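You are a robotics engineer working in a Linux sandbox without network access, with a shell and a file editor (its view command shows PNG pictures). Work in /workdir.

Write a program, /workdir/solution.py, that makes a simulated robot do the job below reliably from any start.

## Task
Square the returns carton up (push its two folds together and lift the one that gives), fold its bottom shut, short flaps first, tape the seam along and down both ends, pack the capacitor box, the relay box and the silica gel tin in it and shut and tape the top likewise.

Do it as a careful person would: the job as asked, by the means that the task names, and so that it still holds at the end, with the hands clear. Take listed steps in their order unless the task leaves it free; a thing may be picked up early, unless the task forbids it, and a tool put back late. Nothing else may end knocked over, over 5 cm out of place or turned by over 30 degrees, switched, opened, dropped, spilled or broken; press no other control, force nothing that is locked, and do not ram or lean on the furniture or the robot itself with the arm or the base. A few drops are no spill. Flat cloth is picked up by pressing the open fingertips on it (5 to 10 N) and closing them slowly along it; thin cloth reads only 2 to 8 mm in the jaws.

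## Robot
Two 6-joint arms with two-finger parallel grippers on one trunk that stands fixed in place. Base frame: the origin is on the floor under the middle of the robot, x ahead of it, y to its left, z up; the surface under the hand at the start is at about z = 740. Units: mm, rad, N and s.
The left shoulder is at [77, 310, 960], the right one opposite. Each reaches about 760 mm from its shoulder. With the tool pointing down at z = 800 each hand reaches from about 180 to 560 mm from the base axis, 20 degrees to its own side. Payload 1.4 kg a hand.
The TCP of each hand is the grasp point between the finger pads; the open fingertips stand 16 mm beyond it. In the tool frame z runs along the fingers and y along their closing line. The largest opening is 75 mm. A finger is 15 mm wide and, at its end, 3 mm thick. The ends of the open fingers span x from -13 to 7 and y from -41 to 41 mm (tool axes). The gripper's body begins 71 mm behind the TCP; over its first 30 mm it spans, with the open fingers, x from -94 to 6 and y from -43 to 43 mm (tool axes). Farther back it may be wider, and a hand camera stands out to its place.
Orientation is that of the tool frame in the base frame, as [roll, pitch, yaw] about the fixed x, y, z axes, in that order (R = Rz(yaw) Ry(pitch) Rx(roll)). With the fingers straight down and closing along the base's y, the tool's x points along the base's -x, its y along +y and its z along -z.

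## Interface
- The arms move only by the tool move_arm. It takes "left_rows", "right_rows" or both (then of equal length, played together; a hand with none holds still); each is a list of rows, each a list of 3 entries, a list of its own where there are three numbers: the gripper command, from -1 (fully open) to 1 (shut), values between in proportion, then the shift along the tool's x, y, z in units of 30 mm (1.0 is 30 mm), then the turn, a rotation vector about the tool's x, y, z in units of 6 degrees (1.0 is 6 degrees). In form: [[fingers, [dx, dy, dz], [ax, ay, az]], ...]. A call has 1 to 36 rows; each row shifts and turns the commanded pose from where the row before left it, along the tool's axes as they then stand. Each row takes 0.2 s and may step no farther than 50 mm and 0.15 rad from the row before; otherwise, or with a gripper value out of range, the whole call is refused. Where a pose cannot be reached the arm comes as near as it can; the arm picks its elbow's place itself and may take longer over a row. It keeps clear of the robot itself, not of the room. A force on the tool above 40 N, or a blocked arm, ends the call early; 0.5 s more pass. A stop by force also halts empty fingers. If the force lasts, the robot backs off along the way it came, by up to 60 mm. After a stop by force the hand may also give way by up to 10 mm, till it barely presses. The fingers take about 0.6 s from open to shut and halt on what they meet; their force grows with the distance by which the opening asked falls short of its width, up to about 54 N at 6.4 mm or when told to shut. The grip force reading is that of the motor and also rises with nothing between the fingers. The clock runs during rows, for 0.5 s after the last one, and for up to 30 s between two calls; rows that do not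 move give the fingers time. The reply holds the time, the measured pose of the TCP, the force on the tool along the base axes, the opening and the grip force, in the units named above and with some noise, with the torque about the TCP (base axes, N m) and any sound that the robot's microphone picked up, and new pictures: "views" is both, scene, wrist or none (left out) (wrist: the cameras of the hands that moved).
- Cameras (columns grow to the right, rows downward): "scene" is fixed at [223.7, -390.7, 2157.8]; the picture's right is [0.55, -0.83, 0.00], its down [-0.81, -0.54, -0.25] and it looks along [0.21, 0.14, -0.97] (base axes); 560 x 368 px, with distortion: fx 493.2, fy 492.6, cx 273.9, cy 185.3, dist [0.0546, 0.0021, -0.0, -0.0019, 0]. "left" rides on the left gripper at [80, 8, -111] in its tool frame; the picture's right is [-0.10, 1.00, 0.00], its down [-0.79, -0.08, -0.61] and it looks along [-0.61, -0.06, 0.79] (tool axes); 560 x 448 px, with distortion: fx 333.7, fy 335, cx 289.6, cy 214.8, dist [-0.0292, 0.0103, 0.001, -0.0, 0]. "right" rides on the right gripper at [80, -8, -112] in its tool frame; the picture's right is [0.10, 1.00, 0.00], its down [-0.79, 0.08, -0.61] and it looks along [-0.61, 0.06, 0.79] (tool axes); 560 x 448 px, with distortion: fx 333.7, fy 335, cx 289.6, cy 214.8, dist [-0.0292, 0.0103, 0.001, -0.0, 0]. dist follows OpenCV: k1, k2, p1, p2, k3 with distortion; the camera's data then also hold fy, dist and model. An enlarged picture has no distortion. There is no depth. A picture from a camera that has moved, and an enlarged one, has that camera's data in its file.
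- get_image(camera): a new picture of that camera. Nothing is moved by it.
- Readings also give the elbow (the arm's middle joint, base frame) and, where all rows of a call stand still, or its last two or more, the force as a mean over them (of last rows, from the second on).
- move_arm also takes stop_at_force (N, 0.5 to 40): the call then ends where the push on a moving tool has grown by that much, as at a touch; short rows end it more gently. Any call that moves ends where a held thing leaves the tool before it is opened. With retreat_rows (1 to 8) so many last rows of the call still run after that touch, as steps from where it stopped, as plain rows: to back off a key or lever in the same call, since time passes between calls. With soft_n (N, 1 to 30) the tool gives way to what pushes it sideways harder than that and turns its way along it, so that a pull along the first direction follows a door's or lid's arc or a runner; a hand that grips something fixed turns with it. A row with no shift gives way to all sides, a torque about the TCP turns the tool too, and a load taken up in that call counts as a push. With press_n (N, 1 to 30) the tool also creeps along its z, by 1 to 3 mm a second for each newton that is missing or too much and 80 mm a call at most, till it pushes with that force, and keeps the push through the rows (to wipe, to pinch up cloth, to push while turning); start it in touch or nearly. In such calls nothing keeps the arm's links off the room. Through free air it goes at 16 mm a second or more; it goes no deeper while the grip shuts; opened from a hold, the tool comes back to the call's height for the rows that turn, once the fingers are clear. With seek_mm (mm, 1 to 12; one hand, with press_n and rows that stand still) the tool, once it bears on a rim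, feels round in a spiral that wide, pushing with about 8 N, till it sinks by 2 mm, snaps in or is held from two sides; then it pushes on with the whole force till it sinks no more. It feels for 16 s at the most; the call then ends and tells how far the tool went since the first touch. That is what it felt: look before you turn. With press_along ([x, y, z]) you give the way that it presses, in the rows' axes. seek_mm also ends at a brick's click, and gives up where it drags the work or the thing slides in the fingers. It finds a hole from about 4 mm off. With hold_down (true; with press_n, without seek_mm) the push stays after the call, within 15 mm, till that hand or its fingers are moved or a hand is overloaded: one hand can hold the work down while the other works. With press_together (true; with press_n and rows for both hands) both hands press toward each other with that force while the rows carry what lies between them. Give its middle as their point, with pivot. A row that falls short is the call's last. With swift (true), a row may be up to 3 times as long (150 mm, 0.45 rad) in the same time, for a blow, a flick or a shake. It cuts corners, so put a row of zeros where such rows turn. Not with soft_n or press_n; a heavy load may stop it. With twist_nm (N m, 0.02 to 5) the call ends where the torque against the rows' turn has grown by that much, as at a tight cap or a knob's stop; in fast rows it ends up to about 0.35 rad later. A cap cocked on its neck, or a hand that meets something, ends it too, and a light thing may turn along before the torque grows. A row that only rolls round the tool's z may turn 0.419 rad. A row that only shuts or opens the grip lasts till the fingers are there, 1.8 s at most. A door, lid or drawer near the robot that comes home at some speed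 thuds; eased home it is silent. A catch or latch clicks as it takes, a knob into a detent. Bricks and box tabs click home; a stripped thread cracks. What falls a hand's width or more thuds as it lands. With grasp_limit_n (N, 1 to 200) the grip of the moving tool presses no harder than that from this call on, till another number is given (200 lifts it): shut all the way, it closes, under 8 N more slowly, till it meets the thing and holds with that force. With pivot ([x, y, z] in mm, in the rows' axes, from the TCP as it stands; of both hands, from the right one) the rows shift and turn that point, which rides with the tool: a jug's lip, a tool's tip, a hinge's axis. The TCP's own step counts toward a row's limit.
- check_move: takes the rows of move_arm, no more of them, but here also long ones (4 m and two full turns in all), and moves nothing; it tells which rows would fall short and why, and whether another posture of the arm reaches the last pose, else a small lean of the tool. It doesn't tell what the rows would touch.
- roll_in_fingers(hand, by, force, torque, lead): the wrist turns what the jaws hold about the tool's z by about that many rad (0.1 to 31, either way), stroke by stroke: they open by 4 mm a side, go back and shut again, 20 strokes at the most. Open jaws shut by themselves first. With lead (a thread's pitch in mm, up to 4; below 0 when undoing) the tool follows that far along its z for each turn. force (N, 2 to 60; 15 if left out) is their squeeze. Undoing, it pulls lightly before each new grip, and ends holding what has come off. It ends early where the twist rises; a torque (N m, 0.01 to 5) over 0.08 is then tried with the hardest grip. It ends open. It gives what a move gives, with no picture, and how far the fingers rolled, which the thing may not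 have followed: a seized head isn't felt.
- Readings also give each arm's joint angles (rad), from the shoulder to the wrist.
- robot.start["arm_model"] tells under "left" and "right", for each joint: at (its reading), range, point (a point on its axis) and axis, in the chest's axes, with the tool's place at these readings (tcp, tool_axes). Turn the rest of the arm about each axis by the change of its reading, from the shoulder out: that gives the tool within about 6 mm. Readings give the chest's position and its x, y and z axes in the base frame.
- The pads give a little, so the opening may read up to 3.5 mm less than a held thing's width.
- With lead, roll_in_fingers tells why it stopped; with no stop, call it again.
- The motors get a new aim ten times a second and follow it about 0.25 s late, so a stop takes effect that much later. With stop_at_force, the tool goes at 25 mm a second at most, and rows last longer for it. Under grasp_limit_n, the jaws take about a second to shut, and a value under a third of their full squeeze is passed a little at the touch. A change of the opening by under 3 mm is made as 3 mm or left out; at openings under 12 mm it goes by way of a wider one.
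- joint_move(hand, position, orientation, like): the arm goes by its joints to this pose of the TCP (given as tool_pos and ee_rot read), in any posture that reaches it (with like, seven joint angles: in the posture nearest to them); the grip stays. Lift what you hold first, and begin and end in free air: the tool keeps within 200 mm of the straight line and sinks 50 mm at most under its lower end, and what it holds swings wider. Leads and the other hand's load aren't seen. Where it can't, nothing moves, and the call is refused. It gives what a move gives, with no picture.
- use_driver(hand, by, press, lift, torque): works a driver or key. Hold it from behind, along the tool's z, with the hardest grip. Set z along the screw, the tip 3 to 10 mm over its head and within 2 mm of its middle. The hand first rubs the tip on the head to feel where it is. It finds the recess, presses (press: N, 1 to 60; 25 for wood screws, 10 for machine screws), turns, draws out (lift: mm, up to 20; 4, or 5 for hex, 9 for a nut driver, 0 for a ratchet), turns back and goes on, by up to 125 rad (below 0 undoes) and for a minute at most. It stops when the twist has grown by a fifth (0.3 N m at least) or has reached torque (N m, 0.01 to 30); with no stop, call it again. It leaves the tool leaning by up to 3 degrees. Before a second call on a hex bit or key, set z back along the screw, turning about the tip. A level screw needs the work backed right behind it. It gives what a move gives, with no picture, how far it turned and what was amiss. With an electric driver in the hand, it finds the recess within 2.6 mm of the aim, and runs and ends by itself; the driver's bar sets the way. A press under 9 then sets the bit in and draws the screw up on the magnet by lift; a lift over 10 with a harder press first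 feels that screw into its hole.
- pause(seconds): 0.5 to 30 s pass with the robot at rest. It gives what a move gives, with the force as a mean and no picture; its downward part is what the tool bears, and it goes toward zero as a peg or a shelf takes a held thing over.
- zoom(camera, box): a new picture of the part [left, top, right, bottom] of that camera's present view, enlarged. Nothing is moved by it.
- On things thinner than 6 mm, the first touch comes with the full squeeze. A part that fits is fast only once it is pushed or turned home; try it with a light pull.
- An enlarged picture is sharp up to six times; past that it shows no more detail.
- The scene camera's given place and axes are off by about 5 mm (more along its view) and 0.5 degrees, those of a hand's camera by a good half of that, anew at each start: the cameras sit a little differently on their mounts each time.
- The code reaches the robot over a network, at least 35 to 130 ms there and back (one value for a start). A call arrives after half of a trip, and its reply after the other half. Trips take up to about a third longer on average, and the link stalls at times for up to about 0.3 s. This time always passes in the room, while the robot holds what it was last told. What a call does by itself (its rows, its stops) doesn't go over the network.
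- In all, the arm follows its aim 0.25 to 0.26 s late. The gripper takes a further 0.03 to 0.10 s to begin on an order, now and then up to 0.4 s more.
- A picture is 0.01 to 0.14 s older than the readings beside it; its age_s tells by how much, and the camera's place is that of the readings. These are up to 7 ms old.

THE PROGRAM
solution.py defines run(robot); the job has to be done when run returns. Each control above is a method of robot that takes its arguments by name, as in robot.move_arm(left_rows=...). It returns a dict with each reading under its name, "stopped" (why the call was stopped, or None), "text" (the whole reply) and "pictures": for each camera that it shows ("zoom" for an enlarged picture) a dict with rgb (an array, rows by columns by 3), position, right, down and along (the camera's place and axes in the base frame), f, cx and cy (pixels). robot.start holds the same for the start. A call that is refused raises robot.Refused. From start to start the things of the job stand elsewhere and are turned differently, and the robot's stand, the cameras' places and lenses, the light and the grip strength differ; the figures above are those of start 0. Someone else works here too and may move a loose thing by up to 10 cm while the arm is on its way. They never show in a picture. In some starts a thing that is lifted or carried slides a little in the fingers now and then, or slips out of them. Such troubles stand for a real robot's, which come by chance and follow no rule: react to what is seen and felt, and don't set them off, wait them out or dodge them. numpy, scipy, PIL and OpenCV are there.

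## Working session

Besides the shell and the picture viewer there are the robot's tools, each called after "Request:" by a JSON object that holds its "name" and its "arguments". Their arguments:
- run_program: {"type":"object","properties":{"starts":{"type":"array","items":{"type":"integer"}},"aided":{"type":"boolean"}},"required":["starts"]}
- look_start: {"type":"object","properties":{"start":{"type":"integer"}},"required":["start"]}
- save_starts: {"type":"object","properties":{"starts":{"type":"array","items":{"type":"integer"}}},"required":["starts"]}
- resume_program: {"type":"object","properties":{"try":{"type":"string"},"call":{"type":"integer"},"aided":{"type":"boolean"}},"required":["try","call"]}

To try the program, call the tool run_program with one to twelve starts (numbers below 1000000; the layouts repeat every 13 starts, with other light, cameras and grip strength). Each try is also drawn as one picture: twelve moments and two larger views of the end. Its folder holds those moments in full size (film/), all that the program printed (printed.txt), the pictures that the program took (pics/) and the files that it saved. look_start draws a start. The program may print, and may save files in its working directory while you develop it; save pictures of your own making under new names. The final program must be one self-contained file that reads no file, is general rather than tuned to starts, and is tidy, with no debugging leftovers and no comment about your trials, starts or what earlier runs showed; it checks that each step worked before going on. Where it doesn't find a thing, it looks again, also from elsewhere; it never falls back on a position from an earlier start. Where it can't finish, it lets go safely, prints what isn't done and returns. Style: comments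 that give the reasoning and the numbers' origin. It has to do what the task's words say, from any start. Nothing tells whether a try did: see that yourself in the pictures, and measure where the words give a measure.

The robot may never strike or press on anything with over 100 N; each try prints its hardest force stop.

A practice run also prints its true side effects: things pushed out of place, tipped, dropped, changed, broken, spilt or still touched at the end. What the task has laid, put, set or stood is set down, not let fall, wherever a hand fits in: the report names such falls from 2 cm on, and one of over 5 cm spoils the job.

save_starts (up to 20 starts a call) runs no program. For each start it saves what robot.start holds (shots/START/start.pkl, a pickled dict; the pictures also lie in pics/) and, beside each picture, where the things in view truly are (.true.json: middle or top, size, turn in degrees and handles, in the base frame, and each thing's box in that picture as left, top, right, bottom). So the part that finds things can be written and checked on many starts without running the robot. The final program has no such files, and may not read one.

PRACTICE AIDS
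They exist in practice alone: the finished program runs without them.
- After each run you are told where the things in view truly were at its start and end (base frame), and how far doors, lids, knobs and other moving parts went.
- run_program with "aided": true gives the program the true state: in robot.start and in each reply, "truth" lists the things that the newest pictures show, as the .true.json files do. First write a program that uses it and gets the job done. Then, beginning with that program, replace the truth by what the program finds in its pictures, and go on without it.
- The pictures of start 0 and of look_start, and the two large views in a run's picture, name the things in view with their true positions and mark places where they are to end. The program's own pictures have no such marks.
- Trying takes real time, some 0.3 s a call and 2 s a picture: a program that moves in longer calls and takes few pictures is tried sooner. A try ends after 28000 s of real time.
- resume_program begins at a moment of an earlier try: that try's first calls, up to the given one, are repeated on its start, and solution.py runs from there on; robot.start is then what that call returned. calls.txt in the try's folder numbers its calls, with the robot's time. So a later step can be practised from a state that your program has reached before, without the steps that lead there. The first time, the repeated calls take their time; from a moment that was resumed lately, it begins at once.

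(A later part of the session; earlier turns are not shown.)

```bash
cd /workdir; cat src/a_geometry.py src/b_motion.py
```

```text
import itertools

import cv2
import numpy as np
from scipy.optimize import least_squares, minimize
from scipy.spatial.transform import Rotation

# ----------------------------------------------------------------------------- geometry
# Lengths are in mm, forces in N. Joint angles are in rad, all other angles in degrees.
X, Y, Z = np.eye(3)
DEG = np.pi / 180
HANDS = ("left", "right")
SIDE = {"left": 1, "right": -1}
TABLE_Z = 740.0


def vec(*a):
    return np.array(a, float)


def unit(v):
    return v / np.linalg.norm(v)


def turn(axis, rad):
    """Rotation matrices about a unit axis, for one angle or an array of them."""
    k = np.array([[0, -axis[2], axis[1]], [axis[2], 0, -axis[0]], [-axis[1], axis[0], 0]])
    a = np.asarray(rad, float)[..., None, None]
    return np.eye(3) + np.sin(a) * k + (1 - np.cos(a)) * (k @ k)


def rotvec(R):
    return Rotation.from_matrix(R).as_rotvec()


def wrap(degrees, period=360):
    return (degrees + period / 2) % period - period / 2


def down(heading=0.0, lean=0.0, side=0.0, roll=0.0):
    """Tool orientation. From straight down, the fingertips lean ahead along the heading and
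    then to its left (side); roll turns the hand about its fingers."""
    straight = np.diag([-1.0, 1.0, -1.0])
    return turn(Z, heading * DEG) @ turn(X, side * DEG) @ turn(Y, -lean * DEG) @ straight @ turn(Z, roll * DEG)


# ----------------------------------------------------------------------------- the arms
# Link lengths and joint ranges are those of robot.start["arm_model"], written as a base
# yaw, three pitch joints, a wrist yaw and a wrist roll.
UPPER, FORE, WRIST = 264.0, vec(245, 0, 60), 74.0
FLANGE_TO_TCP = vec(44, 0, 166.3)
TOOL_AHEAD = np.array([[0, 0, 1], [0, 1, 0], [-1, 0, 0]], float)
LOW = vec(-2.58, -1.536, 0.035, -1.536, -1.536, -2.059)
HIGH = vec(2.58, 2.059, 3.054, 1.536, 1.536, 2.059)
# Joint stiffness in N m/rad, from the lag of the tool behind its command under known pushes.
STIFFNESS = vec(280, 350, 350, 30, 11.5, 9)
FINGERTIP = vec(-3, 0, 16)


def shoulder(hand):
    return vec(60, 300 * SIDE[hand], 960)


def forward(hand, q):
    """Joint angles (..., 6) -> TCP, tool axes, a point on each joint's axis, those axes."""
    R1 = turn(Z, q[..., 0])
    p2 = shoulder(hand) + R1 @ vec(20, 0, 0)
    R2 = R1 @ turn(Y, q[..., 1])
    p3 = p2 + R2 @ (UPPER * Z)
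    R3 = R2 @ turn(Y, q[..., 2] - np.pi / 2)
    p4 = p3 + R3 @ FORE
    R4 = R3 @ turn(Y, q[..., 3])
    p5 = p4 + R4 @ (WRIST * X)
    R5 = R4 @ turn(Z, q[..., 4])
    R = R5 @ turn(X, q[..., 5]) @ TOOL_AHEAD
    points = [shoulder(hand), p2, p3, p4, p5, p5]
    return p5 + R @ FLANGE_TO_TCP, R, points, [Z, R1 @ Y, R1 @ Y, R1 @ Y, R4 @ Z, R5 @ X]


def inverse(hand, p, R):
    """Poses -> joint angles (elbow up) and the margin: rad left to the nearest joint stop,
    or the spare reach in units of 200 mm. Below 0 the pose is out of reach."""
    w = p - R @ FLANGE_TO_TCP - shoulder(hand)
    base = np.arctan2(w[..., 1], w[..., 0])
    M = turn(Z, -base) @ R @ TOOL_AHEAD.T
    pitch = np.arctan2(-M[..., 2, 0], M[..., 0, 0])
    yaw = np.arcsin(np.clip(M[..., 1, 0], -1, 1))
    roll = np.arctan2(-M[..., 1, 2], M[..., 1, 1])
    x = np.hypot(w[..., 0], w[..., 1]) - WRIST * np.cos(pitch) - 20
    z = w[..., 2] + WRIST * np.sin(pitch)
    reach, fore = np.hypot(x, z), np.linalg.norm(FORE)
    bend = np.arccos(np.clip((reach ** 2 - UPPER ** 2 - fore ** 2) / (2 * UPPER * fore), -1, 1))
    lift = np.arctan2(x, z) - np.arctan2(fore * np.sin(bend), UPPER + fore * np.cos(bend))
    elbow = bend + np.arctan2(FORE[2], FORE[0])
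    q = np.stack([base, lift, elbow, wrap(pitch - lift - elbow + np.pi / 2, 2 * np.pi), yaw, roll], -1)
    return q, np.minimum(np.minimum(q - LOW, HIGH - q).min(-1), (UPPER + fore - reach) / 200)


def place(hand, R, point, where, force=None):
    """The command that brings a point of the tool to a place. With a force, the command lies
    so far beyond that the soft joints push with it there."""
    p = where - R @ point
    if force is None:
        return p, R
    q = inverse(hand, p, R)[0]
    points, axes = forward(hand, q)[2:]
    torque = np.array([np.cross(a, (where - o) / 1000) @ force for a, o in zip(axes, points)])
    return forward(hand, q + torque / STIFFNESS)[:2]


# ----------------------------------------------------------------------------- clearances
# The hand as balls (x, y, z, radius in the tool frame), from its given spans and from how
# its fingers and camera look in the pictures. The first four of a finger are its tip.
FINGER_BALLS = vec([-7, 1.5, 12, 4], [2, 1.5, 12, 4], [-14, 3, -6, 6], [0, 3, -6, 6], [-26, 5, -28, 8],
                   [-3, 7, -28, 9], [-50, 9, -50, 10], [-25, 10, -52, 13], [-5, 11, -52, 13], [-80, 10, -62, 12])
BODY_BALLS = vec(*[[x, y, -78, 14] for x in (-80, -44, -8) for y in (-32, 0, 32)],
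                 *[[-44, 0, z, 31] for z in (-105, -135, -165)],
                 [-80, 0, -100, 18], [15, 0, -120, 9], [45, 0, -120, 9])
FINGERTIP_BALLS = [0, 1, 2, 3, 10, 11, 12, 13]
# (from joint, to joint, share of the way, radius) along wrist, forearm and upper arm
LINK_BALLS = ([(4, 3, t, 37) for t in (0.5, 1)] + [(3, 2, t, 38) for t in (0.2, 0.4, 0.6, 0.8)]
              + [(3, 2, 1, 48)] + [(2, 1, t, 44) for t in (0.3, 0.6, 0.9)])


def hand_balls(hand, grip):
    finger = FINGER_BALLS + vec(0, 18.75 * (1 - grip), 0, 0)
    return np.vstack([finger, finger * vec(1, -1, 1, 1), BODY_BALLS, [84, 8 * SIDE[hand], -117, 22]])


def arm_balls(hand, q, tool_balls):
    """Centres (..., n, 3) and radii of the balls that stand for an arm with its hand."""
    p, R, joints, axes = forward(hand, q)
    tool = p[..., None, :] + tool_balls[:, :3] @ np.swapaxes(R, -1, -2)
    links = [joints[a] + (joints[b] - joints[a]) * t for a, b, t, _ in LINK_BALLS]
    motor = [joints[4] + axes[4] * out for out in (35, 62)]  # the wrist's yaw motor stands out by 90 mm
    radii = np.r_[tool_balls[:, 3], [r for *_, r in LINK_BALLS], 33, 33]
    return np.concatenate([tool, np.stack(links + motor, -2)], -2), radii


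def box(centre, size, R=np.eye(3)):
    return np.array(centre, float), np.array(size, float) / 2, R


def box_gaps(balls, boxes):
    """For each ball, its distance from the nearest box (below 0: how deep it is inside)."""
    centres, radii = balls
    gaps = np.full(centres.shape[:-1], 1e3)
    for centre, half, R in boxes:
        d = np.abs((centres - centre) @ R) - half
        gaps = np.minimum(gaps, np.linalg.norm(np.maximum(d, 0), axis=-1) + np.minimum(d.max(-1), 0))
    return gaps - radii


def ball_gap(a, b):
    d = np.linalg.norm(a[0][..., :, None, :] - b[0][..., None, :, :], axis=-1)
    return (d - a[1][:, None] - b[1]).min((-1, -2))


# The table, and the robot's crossbar as far out as check_move refuses the hand's camera.
FIXED = [box((500, 0, TABLE_Z - 100), (3000, 3000, 200)), box((48, 0, 755), (236, 860, 210)),
         box((-35, 0, 1300), (70, 70, 900))]


# ----------------------------------------------------------------------------- motion
class Trouble(Exception):
    """A step did not work out."""


class Arms:
    """Moves the two arms, and keeps track of the commanded poses that rows start from."""

    def __init__(self, robot):
        self.robot = robot
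        self.reading = robot.start
        self.command = {h: self.pose(h) for h in HANDS}
        self.grip = {h: float(np.clip(1 - self.width(h) / 37.5, -1, 1)) for h in HANDS}
        self.load = {h: np.zeros((0, 4)) for h in HANDS}  # balls of what a hand carries
        self.random = np.random.default_rng(0)

    def pose(self, hand):
        R = Rotation.from_euler("xyz", self.reading[hand + "_ee_rot"]).as_matrix()
        return vec(*self.reading[hand + "_tool_pos"]), R

    def point(self, hand, point=FINGERTIP):
        p, R = self.pose(hand)
        return p + R @ point

    def force(self, hand):
        return vec(*self.reading[hand + "_wrist_force"])

    def width(self, hand):
        return self.reading[hand + "_grip_width"]

    def joints(self, hand):
        return inverse(hand, *self.command[hand])[0]

    def balls(self, hand, q=None, grip=None):
        tool = np.vstack([hand_balls(hand, self.grip[hand] if grip is None else grip), self.load[hand]])
        return arm_balls(hand, self.joints(hand) if q is None else q, tool)

    def play(self, paths, settle=1, **options):
        """Runs paths (hand: one pose a row) together. Returns whether they ran to their end."""
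        count = max(len(path) for path in paths.values()) + settle
        paths = {h: list(path) + [path[-1]] * (count - len(path)) for h, path in paths.items()}
        for first in range(0, count, 36):
            rows = {}
            for hand, path in paths.items():
                rows[hand + "_rows"] = []
                for p, R in path[first:first + 36]:
                    p0, R0 = self.command[hand]
                    rows[hand + "_rows"].append([self.grip[hand], (R0.T @ (p - p0) / 30).tolist(),
                                                 (rotvec(R0.T @ R) / (6 * DEG)).tolist()])
                    self.command[hand] = p, R
            self.reading = self.robot.move_arm(**rows, **options)
            if self.reading["stopped"] or "out of reach" in self.reading["text"]:
                for hand in paths:
                    self.command[hand] = self.pose(hand)
                return False
        return True

    def straight(self, hand, poses, step, swing):
        path, (p0, R0) = [], self.command[hand]
        for p, R in poses:
            w = rotvec(R0.T @ R)
            n = max(1, int(np.ceil(max(np.linalg.norm(p - p0) / step, np.linalg.norm(w) / swing))))
            path += [(p0 + (p - p0) * i / n, R0 @ Rotation.from_rotvec(w * i / n).as_matrix())
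                     for i in range(1, n + 1)]
            p0, R0 = p, R
        return path

    def move(self, *stations, step=20.0, swing=0.1, settle=1, **options):
        """Straight lines through stations ({hand: pose}); the hands reach each one together.
        step (mm) and swing (rad) are the most that a row of 0.2 s covers."""
        start, paths = dict(self.command), {h: [] for h in stations[0]}
        for station in stations:
            n = max(len(self.straight(h, [pose], step, swing)) for h, pose in station.items())
            for hand, (p, R) in station.items():
                p0, R0 = self.command[hand]
                w = rotvec(R0.T @ R)
                paths[hand] += [(p0 + (p - p0) * i / n, R0 @ Rotation.from_rotvec(w * i / n).as_matrix())
                                for i in range(1, n + 1)]
                self.command[hand] = p, R
        self.command = start
        return self.play(paths, settle, **options)

    def shifted(self, hand, by):
        p, R = self.command[hand]
        return p + by, R

    def fingers(self, grips, rows=3, **options):
        self.grip.update(grips)
        self.play({h: [self.command[h]] for h in grips}, rows - 1, **options)

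    def touch(self, hand, way, force=5.0):
        """Moves along the vector `way` until the push has grown by `force`. True at a touch."""
        return not self.move({hand: self.shifted(hand, way)}, step=4, stop_at_force=force)

    def room(self, hand, p, R, boxes, grip=None, other=None):
        """How comfortable poses are, in mm: the least of the clearance (the fingertips, which
        are to touch things, aside) and the reach margin, with 0.01 rad counted as 1 mm."""
        q, spare = inverse(hand, p, R)
        balls = self.balls(hand, q, grip)
        room = np.minimum(np.delete(box_gaps(balls, boxes + FIXED), FINGERTIP_BALLS, -1).min(-1), 100 * spare)
        return room if other is None else np.minimum(room, ball_gap(balls, other) - 10)

    def best_turn(self, hand, turns, places, boxes, point=FINGERTIP, grip=None, other=None, enough=20.0):
        """Of the orientations `turns`, the one with most room at all the places of a tool
        point. Among those with enough room, the earlier in the list is preferred."""
        R = np.broadcast_to(np.array(turns)[:, None], (len(turns), len(places), 3, 3))
        room = self.room(hand, np.array(places) - R @ point, R, boxes, grip, other).min(1)
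        best = np.argmax(np.minimum(room, enough))
        return turns[best], room[best]

    def route(self, hand, goal, boxes, margin):
        """Joint angles of a way to `goal` that keeps clear of the boxes and the other arm:
        direct if it can be, else by a two-tree random search, then shortened."""
        start, other = self.joints(hand), self.balls(HANDS[hand == "left"])

        def clearance(q):
            balls = self.balls(hand, q)
            return np.minimum(box_gaps(balls, boxes + FIXED).min(-1), ball_gap(balls, other) - 10)

        ends = [(forward(hand, q)[0], clearance(q) - 2) for q in (start, goal)]

        def free(a, b):
            q = np.linspace(a, b, 2 + int(np.abs(b - a).max() / 0.035))
            p = forward(hand, q)[0]
            # Near its ends the way may be as tight as those ends are.
            need = np.min([c + 0.2 * np.linalg.norm(p - e, axis=1) for e, c in ends], 0)
            return bool((clearance(q) >= np.minimum(need, margin)).all())

        trees = [[(start, None)], [(goal, None)]]
        way = [start, goal] if free(start, goal) else None
        for trial in range(1500):
            if way:
                break
            tree, far = trees[trial % 2], trees[1 - trial % 2]
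            middle = start + (goal - start) * self.random.random()
            aim = np.clip(middle + self.random.normal(size=6) * vec(0.3, 0.4, 0.5, 0.6, 0.5, 0.5) * (1 + trial / 500),
                          LOW + 0.1, HIGH - vec(0.1, 0.1, 0.5, 0.1, 0.2, 0.1))
            aim[2], aim[4] = max(aim[2], 0.45), max(aim[4], -1.33)
            near = min(tree, key=lambda node: np.abs(node[0] - aim).sum())
            aim = near[0] + (aim - near[0]) * min(1.0, self.random.uniform(0.1, 0.7) / np.abs(aim - near[0]).max())
            if not free(near[0], aim):
                continue
            tree.append((aim, near))
            meet = min(far, key=lambda node: np.abs(node[0] - aim).sum())
            if free(aim, meet[0]):
                halves = []
                for node in (tree[-1], meet):
                    halves.append([])
                    while node:
                        halves[-1].append(node[0])
                        node = node[1]
                way = (halves[0][::-1] + halves[1])[::-1 if trial % 2 else 1]
        if not way:
            raise Trouble("no clear way for the %s arm" % hand)
        for _ in range(30 if len(way) > 2 else 0):
            i, j = sorted(self.random.choice(len(way) - 1, 2, replace=False))
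            a = way[i] + (way[i + 1] - way[i]) * self.random.random()
            b = way[j] + (way[j + 1] - way[j]) * self.random.random()
            if free(a, b):
                way = way[:i + 1] + [a, b] + way[j + 1:]
        return way

    def travel(self, goals, boxes, grips=None, margin=22.0, step=42.0):
        """Takes hands through free air to their goal poses, one after the other, or together
        where their ways allow it. The grips change before the hands set off."""
        start, ways = dict(self.command), {}
        wait = 2 * any(self.grip[hand] != grip for hand, grip in (grips or {}).items())
        self.grip.update(grips or {})
        for hand, (p, R) in goals.items():
            q, spare = inverse(hand, p, R)
            if spare < 0:
                raise Trouble("a pose is out of the %s arm's reach" % hand)
            way = self.route(hand, q, boxes, margin)
            fine = np.vstack([np.linspace(a, b, 2 + int(np.abs(b - a).max() / 0.004)) for a, b in zip(way, way[1:])])
            ps, Rs = forward(hand, fine)[:2]
            length = np.maximum(np.linalg.norm(np.diff(ps, axis=0), axis=1) / step,
                                np.linalg.norm(rotvec(np.swapaxes(Rs[:-1], 1, 2) @ Rs[1:]), axis=1) / 0.125)
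            length = np.r_[0, np.cumsum(length)]
            marks = np.linspace(0, length[-1], 2 + int(length[-1]))[1:]
            ways[hand] = np.vstack([fine[[0] * wait], fine[np.searchsorted(length, marks[:-1])], q])
            self.command[hand] = p, R
        self.command = start
        count = max(len(q) for q in ways.values())
        both = [self.balls(h, q[np.minimum(np.arange(count), len(q) - 1)]) for h, q in ways.items()]
        together = len(both) == 2 and ball_gap(*both).min() > 40
        for group in [list(ways)] if together else [[h] for h in ways]:
            if not self.play({h: list(zip(*forward(h, ways[h])[:2])) for h in group}):
                raise Trouble("an arm was stopped on its way")
```

```bash
cd /workdir; cat src/c_things.py dev/dbg.py dev/st.py dev/sq.py dev/up.py
```

```text
# ----------------------------------------------------------------------------- the things
NEAR, RIGHT, FAR, LEFT = range(4)  # the carton's sides, as seen from the robot at a yaw of 0
OPEN, SHUT = (0, 0, 0, 0), (90, 90, 90, 90)


def frame_of(y, z):
    return np.c_[np.cross(y, z), y, z]


def corners(centre, half, R):
    return centre + (np.array(list(itertools.product((-1, 1), repeat=3))) * half) @ R.T


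class Carton:
    """The carton, resting on the table with the middle of its walls over (x, y). Its creases
    are 240 and 170 mm apart, its walls 100 mm high, its flaps 85 mm long, its board 4 mm thick.
    At a yaw of 0 its long walls run from left to right (u). pitch: 0 lying with the end to be
    worked on toward the robot, 90 with that end up. skew: the angle between its walls, 2 when
    flat. flaps, under: how far the flaps of that end and of the other one are folded in."""

    def __init__(self, x, y, yaw, pitch=90.0, skew=90.0, flaps=OPEN, under=OPEN):
        self.state = dict(x=x, y=y, yaw=yaw, pitch=pitch, skew=skew, flaps=flaps, under=under)
        self.__dict__.update(self.state)
        self.u = turn(Z, yaw * DEG) @ -Y
        self.v = np.cross(Z, self.u)
        self.axes = turn(self.u, -pitch * DEG) @ np.c_[self.u, Z, -self.v]
        long, short = 120 * self.u, 85 * self.axes @ vec(np.cos(skew * DEG), np.sin(skew * DEG), 0)
        self.creases = np.array([-long - short, long - short, long + short, short - long])
        self.middle = vec(x, y, 0)
        self.middle[2] = TABLE_Z - self.outline()[..., 2].min()

    def but(self, **changes):
        return Carton(**{**self.state, **changes})

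    def at(self, u, v, height):
        return vec(self.x, self.y, TABLE_Z + height) + u * self.u + v * self.v

    def flap(self, side, angle=None, end=1):
        """The middle of a flap's hinge, half of that hinge as a vector, the direction from the
        hinge to the flap's free edge, and the normal in which the flap moves as it folds in."""
        a, b = self.creases[side], self.creases[(side + 1) % 4]
        angle = ((self.flaps if end > 0 else self.under)[side] if angle is None else angle) * DEG
        up, inward = end * self.axes[:, 2], np.cross(self.axes[:, 2], unit(b - a))
        # The short flaps hinge one thickness lower, so as to lie under the long ones.
        hinge = self.middle + (a + b) / 2 + (47 if side % 2 else 51) * up - 2 * inward
        return (hinge, (b - a) / 2, np.cos(angle) * up + np.sin(angle) * inward,
                np.cos(angle) * inward - np.sin(angle) * up)

    def boxes(self, without=None):
        """Walls and flaps as boxes; `without` leaves out that side's flap of the working end."""
        boxes = []
        for side in range(4):
            for end in (1, -1):
                hinge, half, out, normal = self.flap(side, end=end)
                size = (2 * np.linalg.norm(half), 4, 85)
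                if (side, end) != (without, 1):
                    boxes.append(box(hinge + 42.5 * out, size, frame_of(normal, out)))
            hinge, _, up, inward = self.flap(side, 0)
            boxes.append(box(hinge - up * ((hinge - self.middle) @ up), (size[0] + 8, 4, 100), frame_of(inward, up)))
        return boxes

    def outline(self):
        return np.array([corners(*b) for b in self.boxes()])

    def top(self):
        """The height of the long flaps' outer faces above the table, once they are shut."""
        return self.middle[2] - TABLE_Z + 53

    def pinch(self, side, angle, along, slant, flip=1, back=0.0):
        """The pose of jaws that hold a flap 64 mm from its hinge and `along` from its middle.
        The fingers point at the hinge, turned by `slant` within the flap's plane."""
        hinge, half, out, normal = self.flap(side, angle)
        z = -out * np.cos(slant * DEG) + unit(half) * np.sin(slant * DEG)
        return hinge + 64 * out + along * unit(half) - back * z, frame_of(flip * normal, z)
# development harness: loads the parts of the program and adds logging
import sys,glob,pickle,os
for _f in sorted(glob.glob('/workdir/src/*.py')):
    exec(compile(open(_f).read(),_f,'exec'),globals())
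np.set_printoptions(precision=1,suppress=True,linewidth=170)
from lib import project,ray as _ray,onz
_play=Arms.play
WORLD=[]
def _logged(s,paths,settle=1,**k):
    for h,v in paths.items():
        q,m=inverse(h,np.array([a for a,b in v]),np.array([b for a,b in v]))
        if m.min()<.02:print('WARN reach',h,round(m.min(),2),q[m.argmin()]/DEG)
        d=box_gaps(s.balls(h,q),FIXED+WORLD);d[:,[0,1,2,3,10,11,12,13]]=99
        if d.min()<0 and 'stop_at_force' not in k:print('WARN hits',h,round(d.min()),'ball',np.unravel_index(d.argmin(),d.shape)[1],'row',np.unravel_index(d.argmin(),d.shape)[0],'of',len(v))
    n=max(len(v) for v in paths.values())
    B=[s.balls(h,np.array([inverse(h,*paths[h][min(i,len(paths[h])-1)])[0] if h in paths else s.joints(h) for i in range(n)])) for h in HANDS]
    if ball_gap(*B).min()<3:print('WARN arms',round(ball_gap(*B).min()))
    ok=_play(s,paths,settle,**k)
    ex=[l for l in s.reading['text'].split('\n') if l and not l.startswith(('clock','left_','right_','chest')) and 'allow a turn' not in l and 'as was asked' not in l]
    if ex:print('   |',*[e[:170] for e in ex])
    pickle.dump((dict(s.command),dict(s.grip),{k:v for k,v in s.reading.items() if k not in('pictures','truth')}),open('log.pkl','ab'))
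    return ok
Arms.play=_logged
def quiet(): sys.stdout=open('out.txt','w',buffering=1)
def resumed(robot,run):
    a=Arms(robot);f=open(glob.glob(f'/workdir/runs/{run:03d}_*' if isinstance(run,int) else f'/workdir/runs/{run}')[0]+'/log.pkl','rb')
    try:
        while True:
            x=pickle.load(f);c,r=x[0],x[-1];g=x[1] if len(x)==3 else {h:1 for h in HANDS}
            if r['clock']<=robot.start['clock']+.3:a.command,a.grip=c,g
    except EOFError:pass
    return a
def one(a,tag,hs=HANDS):
    o=f"{tag} t={a.reading['clock']:.0f}"
    for h in hs:
        o+=f" | {h[0]} {np.round(a.point(h)).astype(int)} e={np.round(a.pose(h)[0]-a.command[h][0]).astype(int)} F={np.round(a.force(h)).astype(int)}"
        if .5<a.width(h)<74:o+=f" w={a.width(h)}"
    print(o)
def truth(a):
    t=a.robot.check_move(right_rows=[[a.grip['right'],[0,0,0],[0,0,0]]]).get('truth') or []
    return {x['name'].replace('returns carton','').strip() or 'carton':x for x in t}
def state(a,tag='',gun=False):
    t=truth(a);o=[]
    for n,x in sorted(t.items()):
        if 'now' in x:
            if abs(x['now'])>=2 and n!='back wall' and not(n=='right wall' and 'left wall' in t):o.append(''.join(w[0] for w in n.replace('back','k').split()).upper()+f"={x['now']:.0f}")
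        elif n=='carton' or gun and 'gun' in n:o.append(f"{n[-3:]}={np.array(x['centre']).astype(int)} y{x['yaw']:.0f} t{x['tilt']}")
        elif 'tape' in n and 'gun' not in n:o.append(str(x))
    print('   S',tag,*o);return t
_n=[0]
def save(a,p,name):
    _n[0]+=1;f=f'v{_n[0]:02d}_{name}';cv2.imwrite(f+'.png',p['rgb'][:,:,::-1]);pickle.dump((p,{k:v for k,v in a.reading.items() if k!='pictures'}),open(f+'.pkl','wb'))
def look(a,pt,size=400,name='s'):
    if not hasattr(a,'sc'):a.sc=a.robot.start['pictures'].get('scene') or a.robot.get_image(camera='scene')['pictures']['scene']
    c=a.sc;u=project(c,pt);w=size*c['f']/((pt-c['position'])@c['along'])/2;hh,ww=c['rgb'].shape[:2];w2=min(w*ww/hh,ww/2);w=min(w,hh/2)
    x=np.clip(u[0],w2,ww-w2);y=np.clip(u[1],w,hh-w)
    save(a,a.robot.zoom(camera='scene',box=[int(x-w2),int(y-w),int(x+w2),int(y+w)])['pictures']['zoom'],name)
def wrist(a,h,name='w'): save(a,a.robot.get_image(camera=h)['pictures'][h],name)
def sleeve(O,M,th=90,bot=(0,0,0,0),top=(0,0,0,0)):
    import geo
    return [b[:3] for b in geo.carton(O,M,th,bot,top)]
def variant():
    # the n-th try since dev/var was emptied
    if os.getcwd()=='/tmp/mock':return int(os.environ.get('V',0))
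    for k in range(99):
        try:os.mkdir(f'/workdir/dev/var/{k}');print('variant',k,os.getcwd());return k
        except FileExistsError:pass
MOCK=os.getcwd()=='/tmp/mock'
from dbg import *
def frame(a,tag=''):
    t=state(a,tag)['carton'];return vec(*t['centre'][:2],740),t['yaw']+90
def axes(C,yaw):
    u=turn(Z,(yaw-90)*DEG)@X;v=np.cross(Z,u)
    return u,v,lambda a,b,c:C+a*u+b*v+c*Z
def tip(h,R,P,F=None):return place(h,R,FINGERTIP,P,F)
def lw(a):return truth(a)['left wall']['now']
def square(a,top=60):
    C,yaw=frame(a);u,v,P=axes(C,yaw)
    RL=down(yaw,5,-33);RR=down(yaw,10,-12);PT=vec(-3,5,6)
    flat=[box(P(85,0,7),(410,272,14),np.c_[u,v,Z])]
    a.travel({'left':tip('left',RL,P(-134,0,30)),'right':tip('right',RR,P(305,0,30))},flat,{'left':1,'right':1})
    z={}
    for h in HANDS:a.touch(h,-45*Z);z[h]=a.point(h)[2]-740
    L=lambda f:tip('left',RL,P(-123,0,z['left']+1),f*u-(4+.3*f)*Z)
    def Rr(z,f,sd=-12):
        d=unit(vec(410,z));return place('right',down(yaw,10,sd),PT,P(290,0,z),-f*(d[0]*u+d[1]*Z))
    z0=z['right']+10
    a.move({'left':L(0),'right':Rr(z0,0)},{'left':L(4),'right':Rr(z0,7)},step=4)
    for f in (13,17,21,26,31):
        a.move({'left':L(f*.8),'right':Rr(z0+12,f)},step=6,settle=2);one(a,f)
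        if lw(a)>4:break
    else: raise SystemExit
    C,yaw=frame(a);u,v,P=axes(C,yaw)
    def arc(t,f):
        c=vec(117+167*np.cos(t*DEG),3+167*np.sin(t*DEG));d=unit(c-vec(-120,0));c=c+d*3
        return place('right',down(yaw,np.interp(t,(10,90),(10,32)),-15),PT,P(c[0],0,c[1]),-f*(d[0]*u+d[1]*Z))
    a.move({'left':L(10),'right':arc(14,12)},{'left':L(0),'right':arc(13,0)},step=12);one(a,'eased');state(a)
    t0=a.point('left');ul=(t0-C)@u
    a.move(*[{'left':tip('left',RL,P(ul+du,0,z['left']+dz))} for du,dz in((-3,1),(-3,14),(9,14))],step=8)
    L2=lambda f,N:tip('left',RL,P(ul+9,0,z['left']+8),f*u-N*Z)
    a.move({'left':L2(0,6)},step=4);one(a,'reseat');state(a)
    S=((14,8),(20,7),(30,6),(45,5),(60,4),(75,3),(90,2),(96,1))
    for lo,hi in((13,47),(49,97)):
        a.move(*[{'left':L2(f*.5 if t<80 else 0,np.interp(t,(30,80),(6,0))),'right':arc(t,f)} for t in range(lo,hi,3) for f in [np.interp(t,*zip(*S))]],step=12);one(a,'arc');state(a)
    a.move({'left':tip('left',RL,P(-150,0,z['left']+10))},{'left':tip('left',RL,P(-165,0,40))},step=12)
    if 10!=lw(a)<75:state(a);raise SystemExit
    C,yaw=frame(a);u,v,P=axes(C,yaw);M=np.c_[u,v,Z];W=sleeve(C,M)
    R,m=a.best_turn('left',[down(yaw+hd,ln) for ln in(20,30,40,50) for hd in(-60,-75,-45,-90,-30)],[P(-85,10,170),P(-85,10,200)],W,other=a.balls('right'));print('! roof',m)
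    a.travel({'left':tip('left',R,P(-85,10,195))},W)
    a.touch('left',-40*Z,3);one(a,'roof');a.move({'left':a.shifted('left',-2*Z)});one(a,'roof');state(a)
    a.move({'right':a.shifted('right',25*u+15*Z)});state(a,'right off')
def flapR(yaw,inc,hd,sgn):
    u,v,P=axes(vec(0,0,0),yaw);d=v*np.cos(inc*DEG)-Z*np.sin(inc*DEG)
    z=d*np.cos(hd*DEG)-u*np.sin(hd*DEG);y=sgn*np.cross(u,d);return np.c_[np.cross(y,z),y,z]
def standup(a,hd=0,sgn=-1,inc0=25,inc1=70):
    C,yaw=frame(a);u,v,P=axes(C,yaw);M=np.c_[u,v,Z];h='right'
    W=sleeve(C,M);n=170;uu=0;R=flapR(yaw,inc0,hd,sgn)
    a.travel({h:(P(uu,-168,n+12),R)},W,{h:-.2})
    a.move({h:(P(uu,-122,n+5),R)},step=10);one(a,'in',[h]);state(a)
    a.fingers({h:1},4,grasp_limit_n=25);one(a,'pinch',[h]);state(a);wrist(a,h)
    if not 1<a.width(h)<8 and a.width(h)<74:raise SystemExit
    a.move({'left':a.shifted('left',30*Z-30*u)});state(a,'left off')
    a.travel({'left':(vec(330,330,930),down(0,20))},W)
    for ph in (20,35,50,65,80,90):
        z=260*np.sin(ph*DEG)+n*np.cos(ph*DEG)
        a.move({h:(P(uu,-122+ph*1.7,z),flapR(yaw,np.interp(ph,(10,70),(inc0,inc1)),hd,sgn))},step=15);one(a,ph,[h]);state(a)
        if ph in(50,90):look(a,P(0,0,100),550)
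    a.fingers({h:0},4);state(a,'open')
    a.move({h:a.shifted(h,-40*a.command[h][1][:,2])});state(a,'off')
    look(a,P(0,0,150),500)
from dbg import *
from st import frame,axes,tip,lw,flapR
def pop(a,sideR=-12,fs=(13,17,21,26,31)):
    C,yaw=frame(a);u,v,P=axes(C,yaw)
    RL=down(yaw,5,-33);RR=down(yaw,10,sideR);PT=vec(-3,5,6)
    flat=[box(P(85,0,7),(410,272,14),np.c_[u,v,Z])]
    a.travel({'left':tip('left',RL,P(-134,0,30)),'right':tip('right',RR,P(305,0,30))},flat,{'left':1,'right':1})
    z={}
    for h in HANDS:a.touch(h,-45*Z);z[h]=a.point(h)[2]-740
    print('z',z)
    L=lambda f:tip('left',RL,P(-123,0,z['left']+1),f*u-(4+.3*f)*Z)
    def Rr(z,f):
        d=unit(vec(410,z));return place('right',RR,PT,P(290,0,z),-f*(d[0]*u+d[1]*Z))
    z0=z['right']+10
    a.move({'left':L(0),'right':Rr(z0,0)},{'left':L(4),'right':Rr(z0,7)},{'left':L(10),'right':Rr(z0,13)},step=5)
    for f,dz in zip(fs,(6,12,16,20,24)):
        a.move({'left':L(f*.8),'right':Rr(z0+dz,f)},step=4,settle=2);one(a,f);t=truth(a);print('  ',t['left wall']['now'],t['carton']['tilt'],t['carton']['centre'])
        if t['left wall']['now']>5.5:break
    else: raise SystemExit
    C,yaw=frame(a);u,v,P=axes(C,yaw)
    def arc(t,f):
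        c=vec(117+167*np.cos(t*DEG),3+167*np.sin(t*DEG));d=unit(c-vec(-120,0));c=c+d*3
        return place('right',down(yaw,np.interp(t,(10,90),(10,32)),np.interp(t,(10,60),(sideR,-15))),PT,P(c[0],0,c[1]),-f*(d[0]*u+d[1]*Z))
    S=((8,f),(12,15),(20,9),(30,7),(45,5),(60,4),(75,3),(90,3),(120,3))
    for ts in(np.arange(9,21,1.5),range(22,60,3),range(61,92,3),range(94,104,3),range(106,116,3)):
        a.move(*[{'left':L(f*.7),'right':arc(t,f)} for t in ts for f in [np.interp(t,*zip(*S))]],step=12);one(a,f'arc{ts[-1]}');state(a)
        if 10!=lw(a)<8:raise SystemExit
    look(a,P(0,0,100),500)
    a.move({'right':a.shifted('right',40*Z)},step=5);state(a,'off');a.robot.pause(seconds=1);state(a,'off')
def standup(a,hd=20,sgn=-1,inc0=15,inc1=68,vend=45):
    C,yaw=frame(a);u,v,P=axes(C,yaw);M=np.c_[u,v,Z];h='right';th=lw(a)
    if th==10:th=55
    W=sleeve(C,M,th);n=170*np.sin(th*DEG)+5;uu=170*np.cos(th*DEG);R=flapR(yaw,inc0,hd,sgn)
    a.travel({'left':(vec(330,330,930),down(0,20)),h:(P(uu,-166,n+12),R)},W,{h:-.3})
    a.move({h:(P(uu,-120,n+3),R)},step=10);one(a,'in',[h]);state(a)
    a.fingers({h:1},4,grasp_limit_n=25);one(a,'pinch',[h]);state(a)
    if not 1<a.width(h)<8 and not MOCK:raise SystemExit
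    for ph in (12,24,36,48,58,68,78,87):
        z=256*np.sin(ph*DEG)+np.interp(ph,(0,30),(n,170))*np.cos(ph*DEG)
        vv=vend-170+170*np.sin(ph*DEG)-256*np.cos(ph*DEG) if ph>58 else np.interp(ph,(0,58),(-120,vend-161))
        a.move({h:(P(np.interp(ph,(0,50),(uu,uu*.6)),vv,z),flapR(yaw,np.interp(ph,(10,75),(inc0,inc1)),hd,sgn))},step=15);one(a,ph,[h]);state(a)
        
    a.fingers({h:0},4);state(a,'open')
    a.move({h:a.shifted(h,-40*a.command[h][1][:,2])});state(a,'off')
    look(a,P(0,0,150),500)
from dbg import *
from st import tip
class Up:
    """upright carton from the truth; end = which end is up"""
    def __init__(s,a,end='bottom',mock=(464,-45,-84)):
        t=truth(a);s.t=t
        if MOCK:s.O=vec(*mock[:2],740);s.yaw=mock[2]+90;s.th=90
        else:
            c=t['carton'];s.yaw=c['yaw']+90
            s.th=t['left wall']['now'] if 'left wall' in t else t['right wall']['now'] if 'right wall' in t else 180-t['back wall']['now']
        s.u=turn(Z,s.yaw*DEG)@-Y;s.v=np.cross(Z,s.u)
        if not MOCK:s.O=vec(*c["centre"][:2],740)+87*(np.cos(s.th*DEG)*s.u+np.sin(s.th*DEG)*s.v)
    def P(s,a,b,c):return s.O+a*s.u+b*s.v+c*Z
    def boxes(s,flaps=(0,0,0,0),th=90):
        e=np.cos(th*DEG)*s.u+np.sin(th*DEG)*s.v
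        return sleeve(s.O-83*e-2*s.v+136*Z,np.c_[s.u,-Z,s.v],th,flaps)
def cands(yaw,hds,leans=(10,20,30,40,50),sides=(0,),rolls=(0,)):
    return [down(yaw+hd,ln,sd,ro) for ro in rolls for ln in leans for sd in sides for hd in hds]
def nice(R,yaw=0):
    z=R[:,2];return f'z={np.round(z,2)} x={np.round(R[:,0],2)}'
def short(U,h,al,r=62,off=4):
    s=-SIDE[h];return U.P(s*(118-r*np.sin(al*DEG)+off*np.cos(al*DEG)),0,183+r*np.cos(al*DEG)+off*np.sin(al*DEG))
class Abort(SystemExit):pass
def shorts(a,U,d=17,hold=0,top=125,lean=28):
    W=U.boxes((0,0,0,0),U.th);R={h:down(U.yaw-90*SIDE[h],lean) for h in HANDS};T=vec(-10,0,14)
    def at(h,al,off=3):
        n=-SIDE[h]*U.u*np.cos(al*DEG)+Z*np.sin(al*DEG)
        return place(h,turn(n,-SIDE[h]*8*np.clip(1-al/90,0,1)*DEG)@R[h],T,short(U,h,al,66,off)-SIDE[h]*d*U.v)
    a.travel({h:at(h,0,40) for h in HANDS},W,{h:-1 for h in HANDS})
    def go(als,step=6):
        ok=a.move(*[{h:at(h,al) for h in HANDS} for al in als],step=step);one(a,als[-1]);t=state(a)
        f=[t[n]['now'] for n in('left bottom flap','right bottom flap') if n in t]
        if not MOCK and(not ok or f and min(f)<als[-1]-35):look(a,U.P(0,0,180),400);raise Abort
    go([0]);go([8,15]);go([22,30]);go([40,50,60]);go([70,80,90]);look(a,U.P(0,0,180),400)
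    go(range(95,top+1,10))
    return go
class At(Up):
    def __init__(s,x,y,yaw):s.O=vec(x,y,740);s.yaw=yaw;s.u=turn(Z,s.yaw*DEG)@-Y;s.v=np.cross(Z,s.u)
def longp(U,s,al,uu=0,r=64,off=3):
    """s=-1 near flap, +1 far flap"""
    return U.P(uu,s*(85-r*np.sin(al*DEG)+off*np.cos(al*DEG)),187+r*np.cos(al*DEG)+off*np.sin(al*DEG))
def longs(a,U,end='bottom'):
    G=-.5;half=18.75*(1-G)
    R={'right':down(U.yaw+80,52),'left':down(U.yaw-62,50)};S={'right':1,'left':-1};uu={'right':12,'left':-20}
    T={'right':FINGERTIP+vec(0,-half,0),'left':FINGERTIP}
    def at(h,al,off=2,f=0):
        n=S[h]*U.v*np.cos(al*DEG)+Z*np.sin(al*DEG)
        return place(h,R[h],T[h],longp(U,S[h],al,uu[h],64,off),-f*n)
    a.travel({h:at(h,0,22) for h in HANDS},U.boxes((0,70,0,70)),{'left':1,'right':G})
    for l,r,f in((0,0,0),(8,8,3),(16,16,5),(28,28,6),(45,40,6),(70,45,6),(90,50,7),(90,70,7),(90,90,8)):
        ok=a.move({'left':at('left',l,2,f),'right':at('right',r,2,f)},step=6);one(a,(l,r));t=state(a)
        if not MOCK and(not ok or t[f'front {end} flap']['now']<l-30):look(a,U.P(0,0,180),400);raise Abort
    look(a,U.P(0,0,180),400)
    a.move({'left':a.shifted('left',30*Z-30*U.u)});one(a,'left off');state(a)
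def pinchpose(U,s,al,lam=74,uu=103,r=64,back=0,dz=0,h='left',hz=187):
    f=-s*U.v*np.sin(al*DEG)+Z*np.cos(al*DEG);inb=SIDE[h]*U.u
    z=-f*np.cos(lam*DEG)+inb*np.sin(lam*DEG);x=-f*np.sin(lam*DEG)-inb*np.cos(lam*DEG)
    return U.P(0,s*87,hz+dz)-inb*uu+f*r-back*z,np.c_[x,np.cross(z,x),z]
def takeflap(a,U,s,flaps):
    a.travel({'left':pinchpose(U,s,0,back=60)},U.boxes(flaps),{'left':-.3})
    a.move({'left':pinchpose(U,s,0)},step=12);a.fingers({'left':1},4,grasp_limit_n=30);one(a,'pinched',['left']);state(a)
    if not MOCK and not 1<a.width('left')<8:look(a,U.P(0,0,180),400);raise Abort
def bend(a,U,s,als,dz=-4):
    a.move(*[{'left':pinchpose(U,s,al,dz=dz)} for al in als],step=12);one(a,f'bend{als[-1]}');return state(a)
def letgo(a,U,s,al):
    a.fingers({'left':.45},3);a.move({'left':pinchpose(U,s,al,back=60)},step=15);state(a,'let go')
def ski(U,dz,vv=-38,out=0,hz=183):
    R=down(U.yaw+92,39,0,180);return U.P(out,vv,hz+dz)-R@vec(-53,0,-25),R
```

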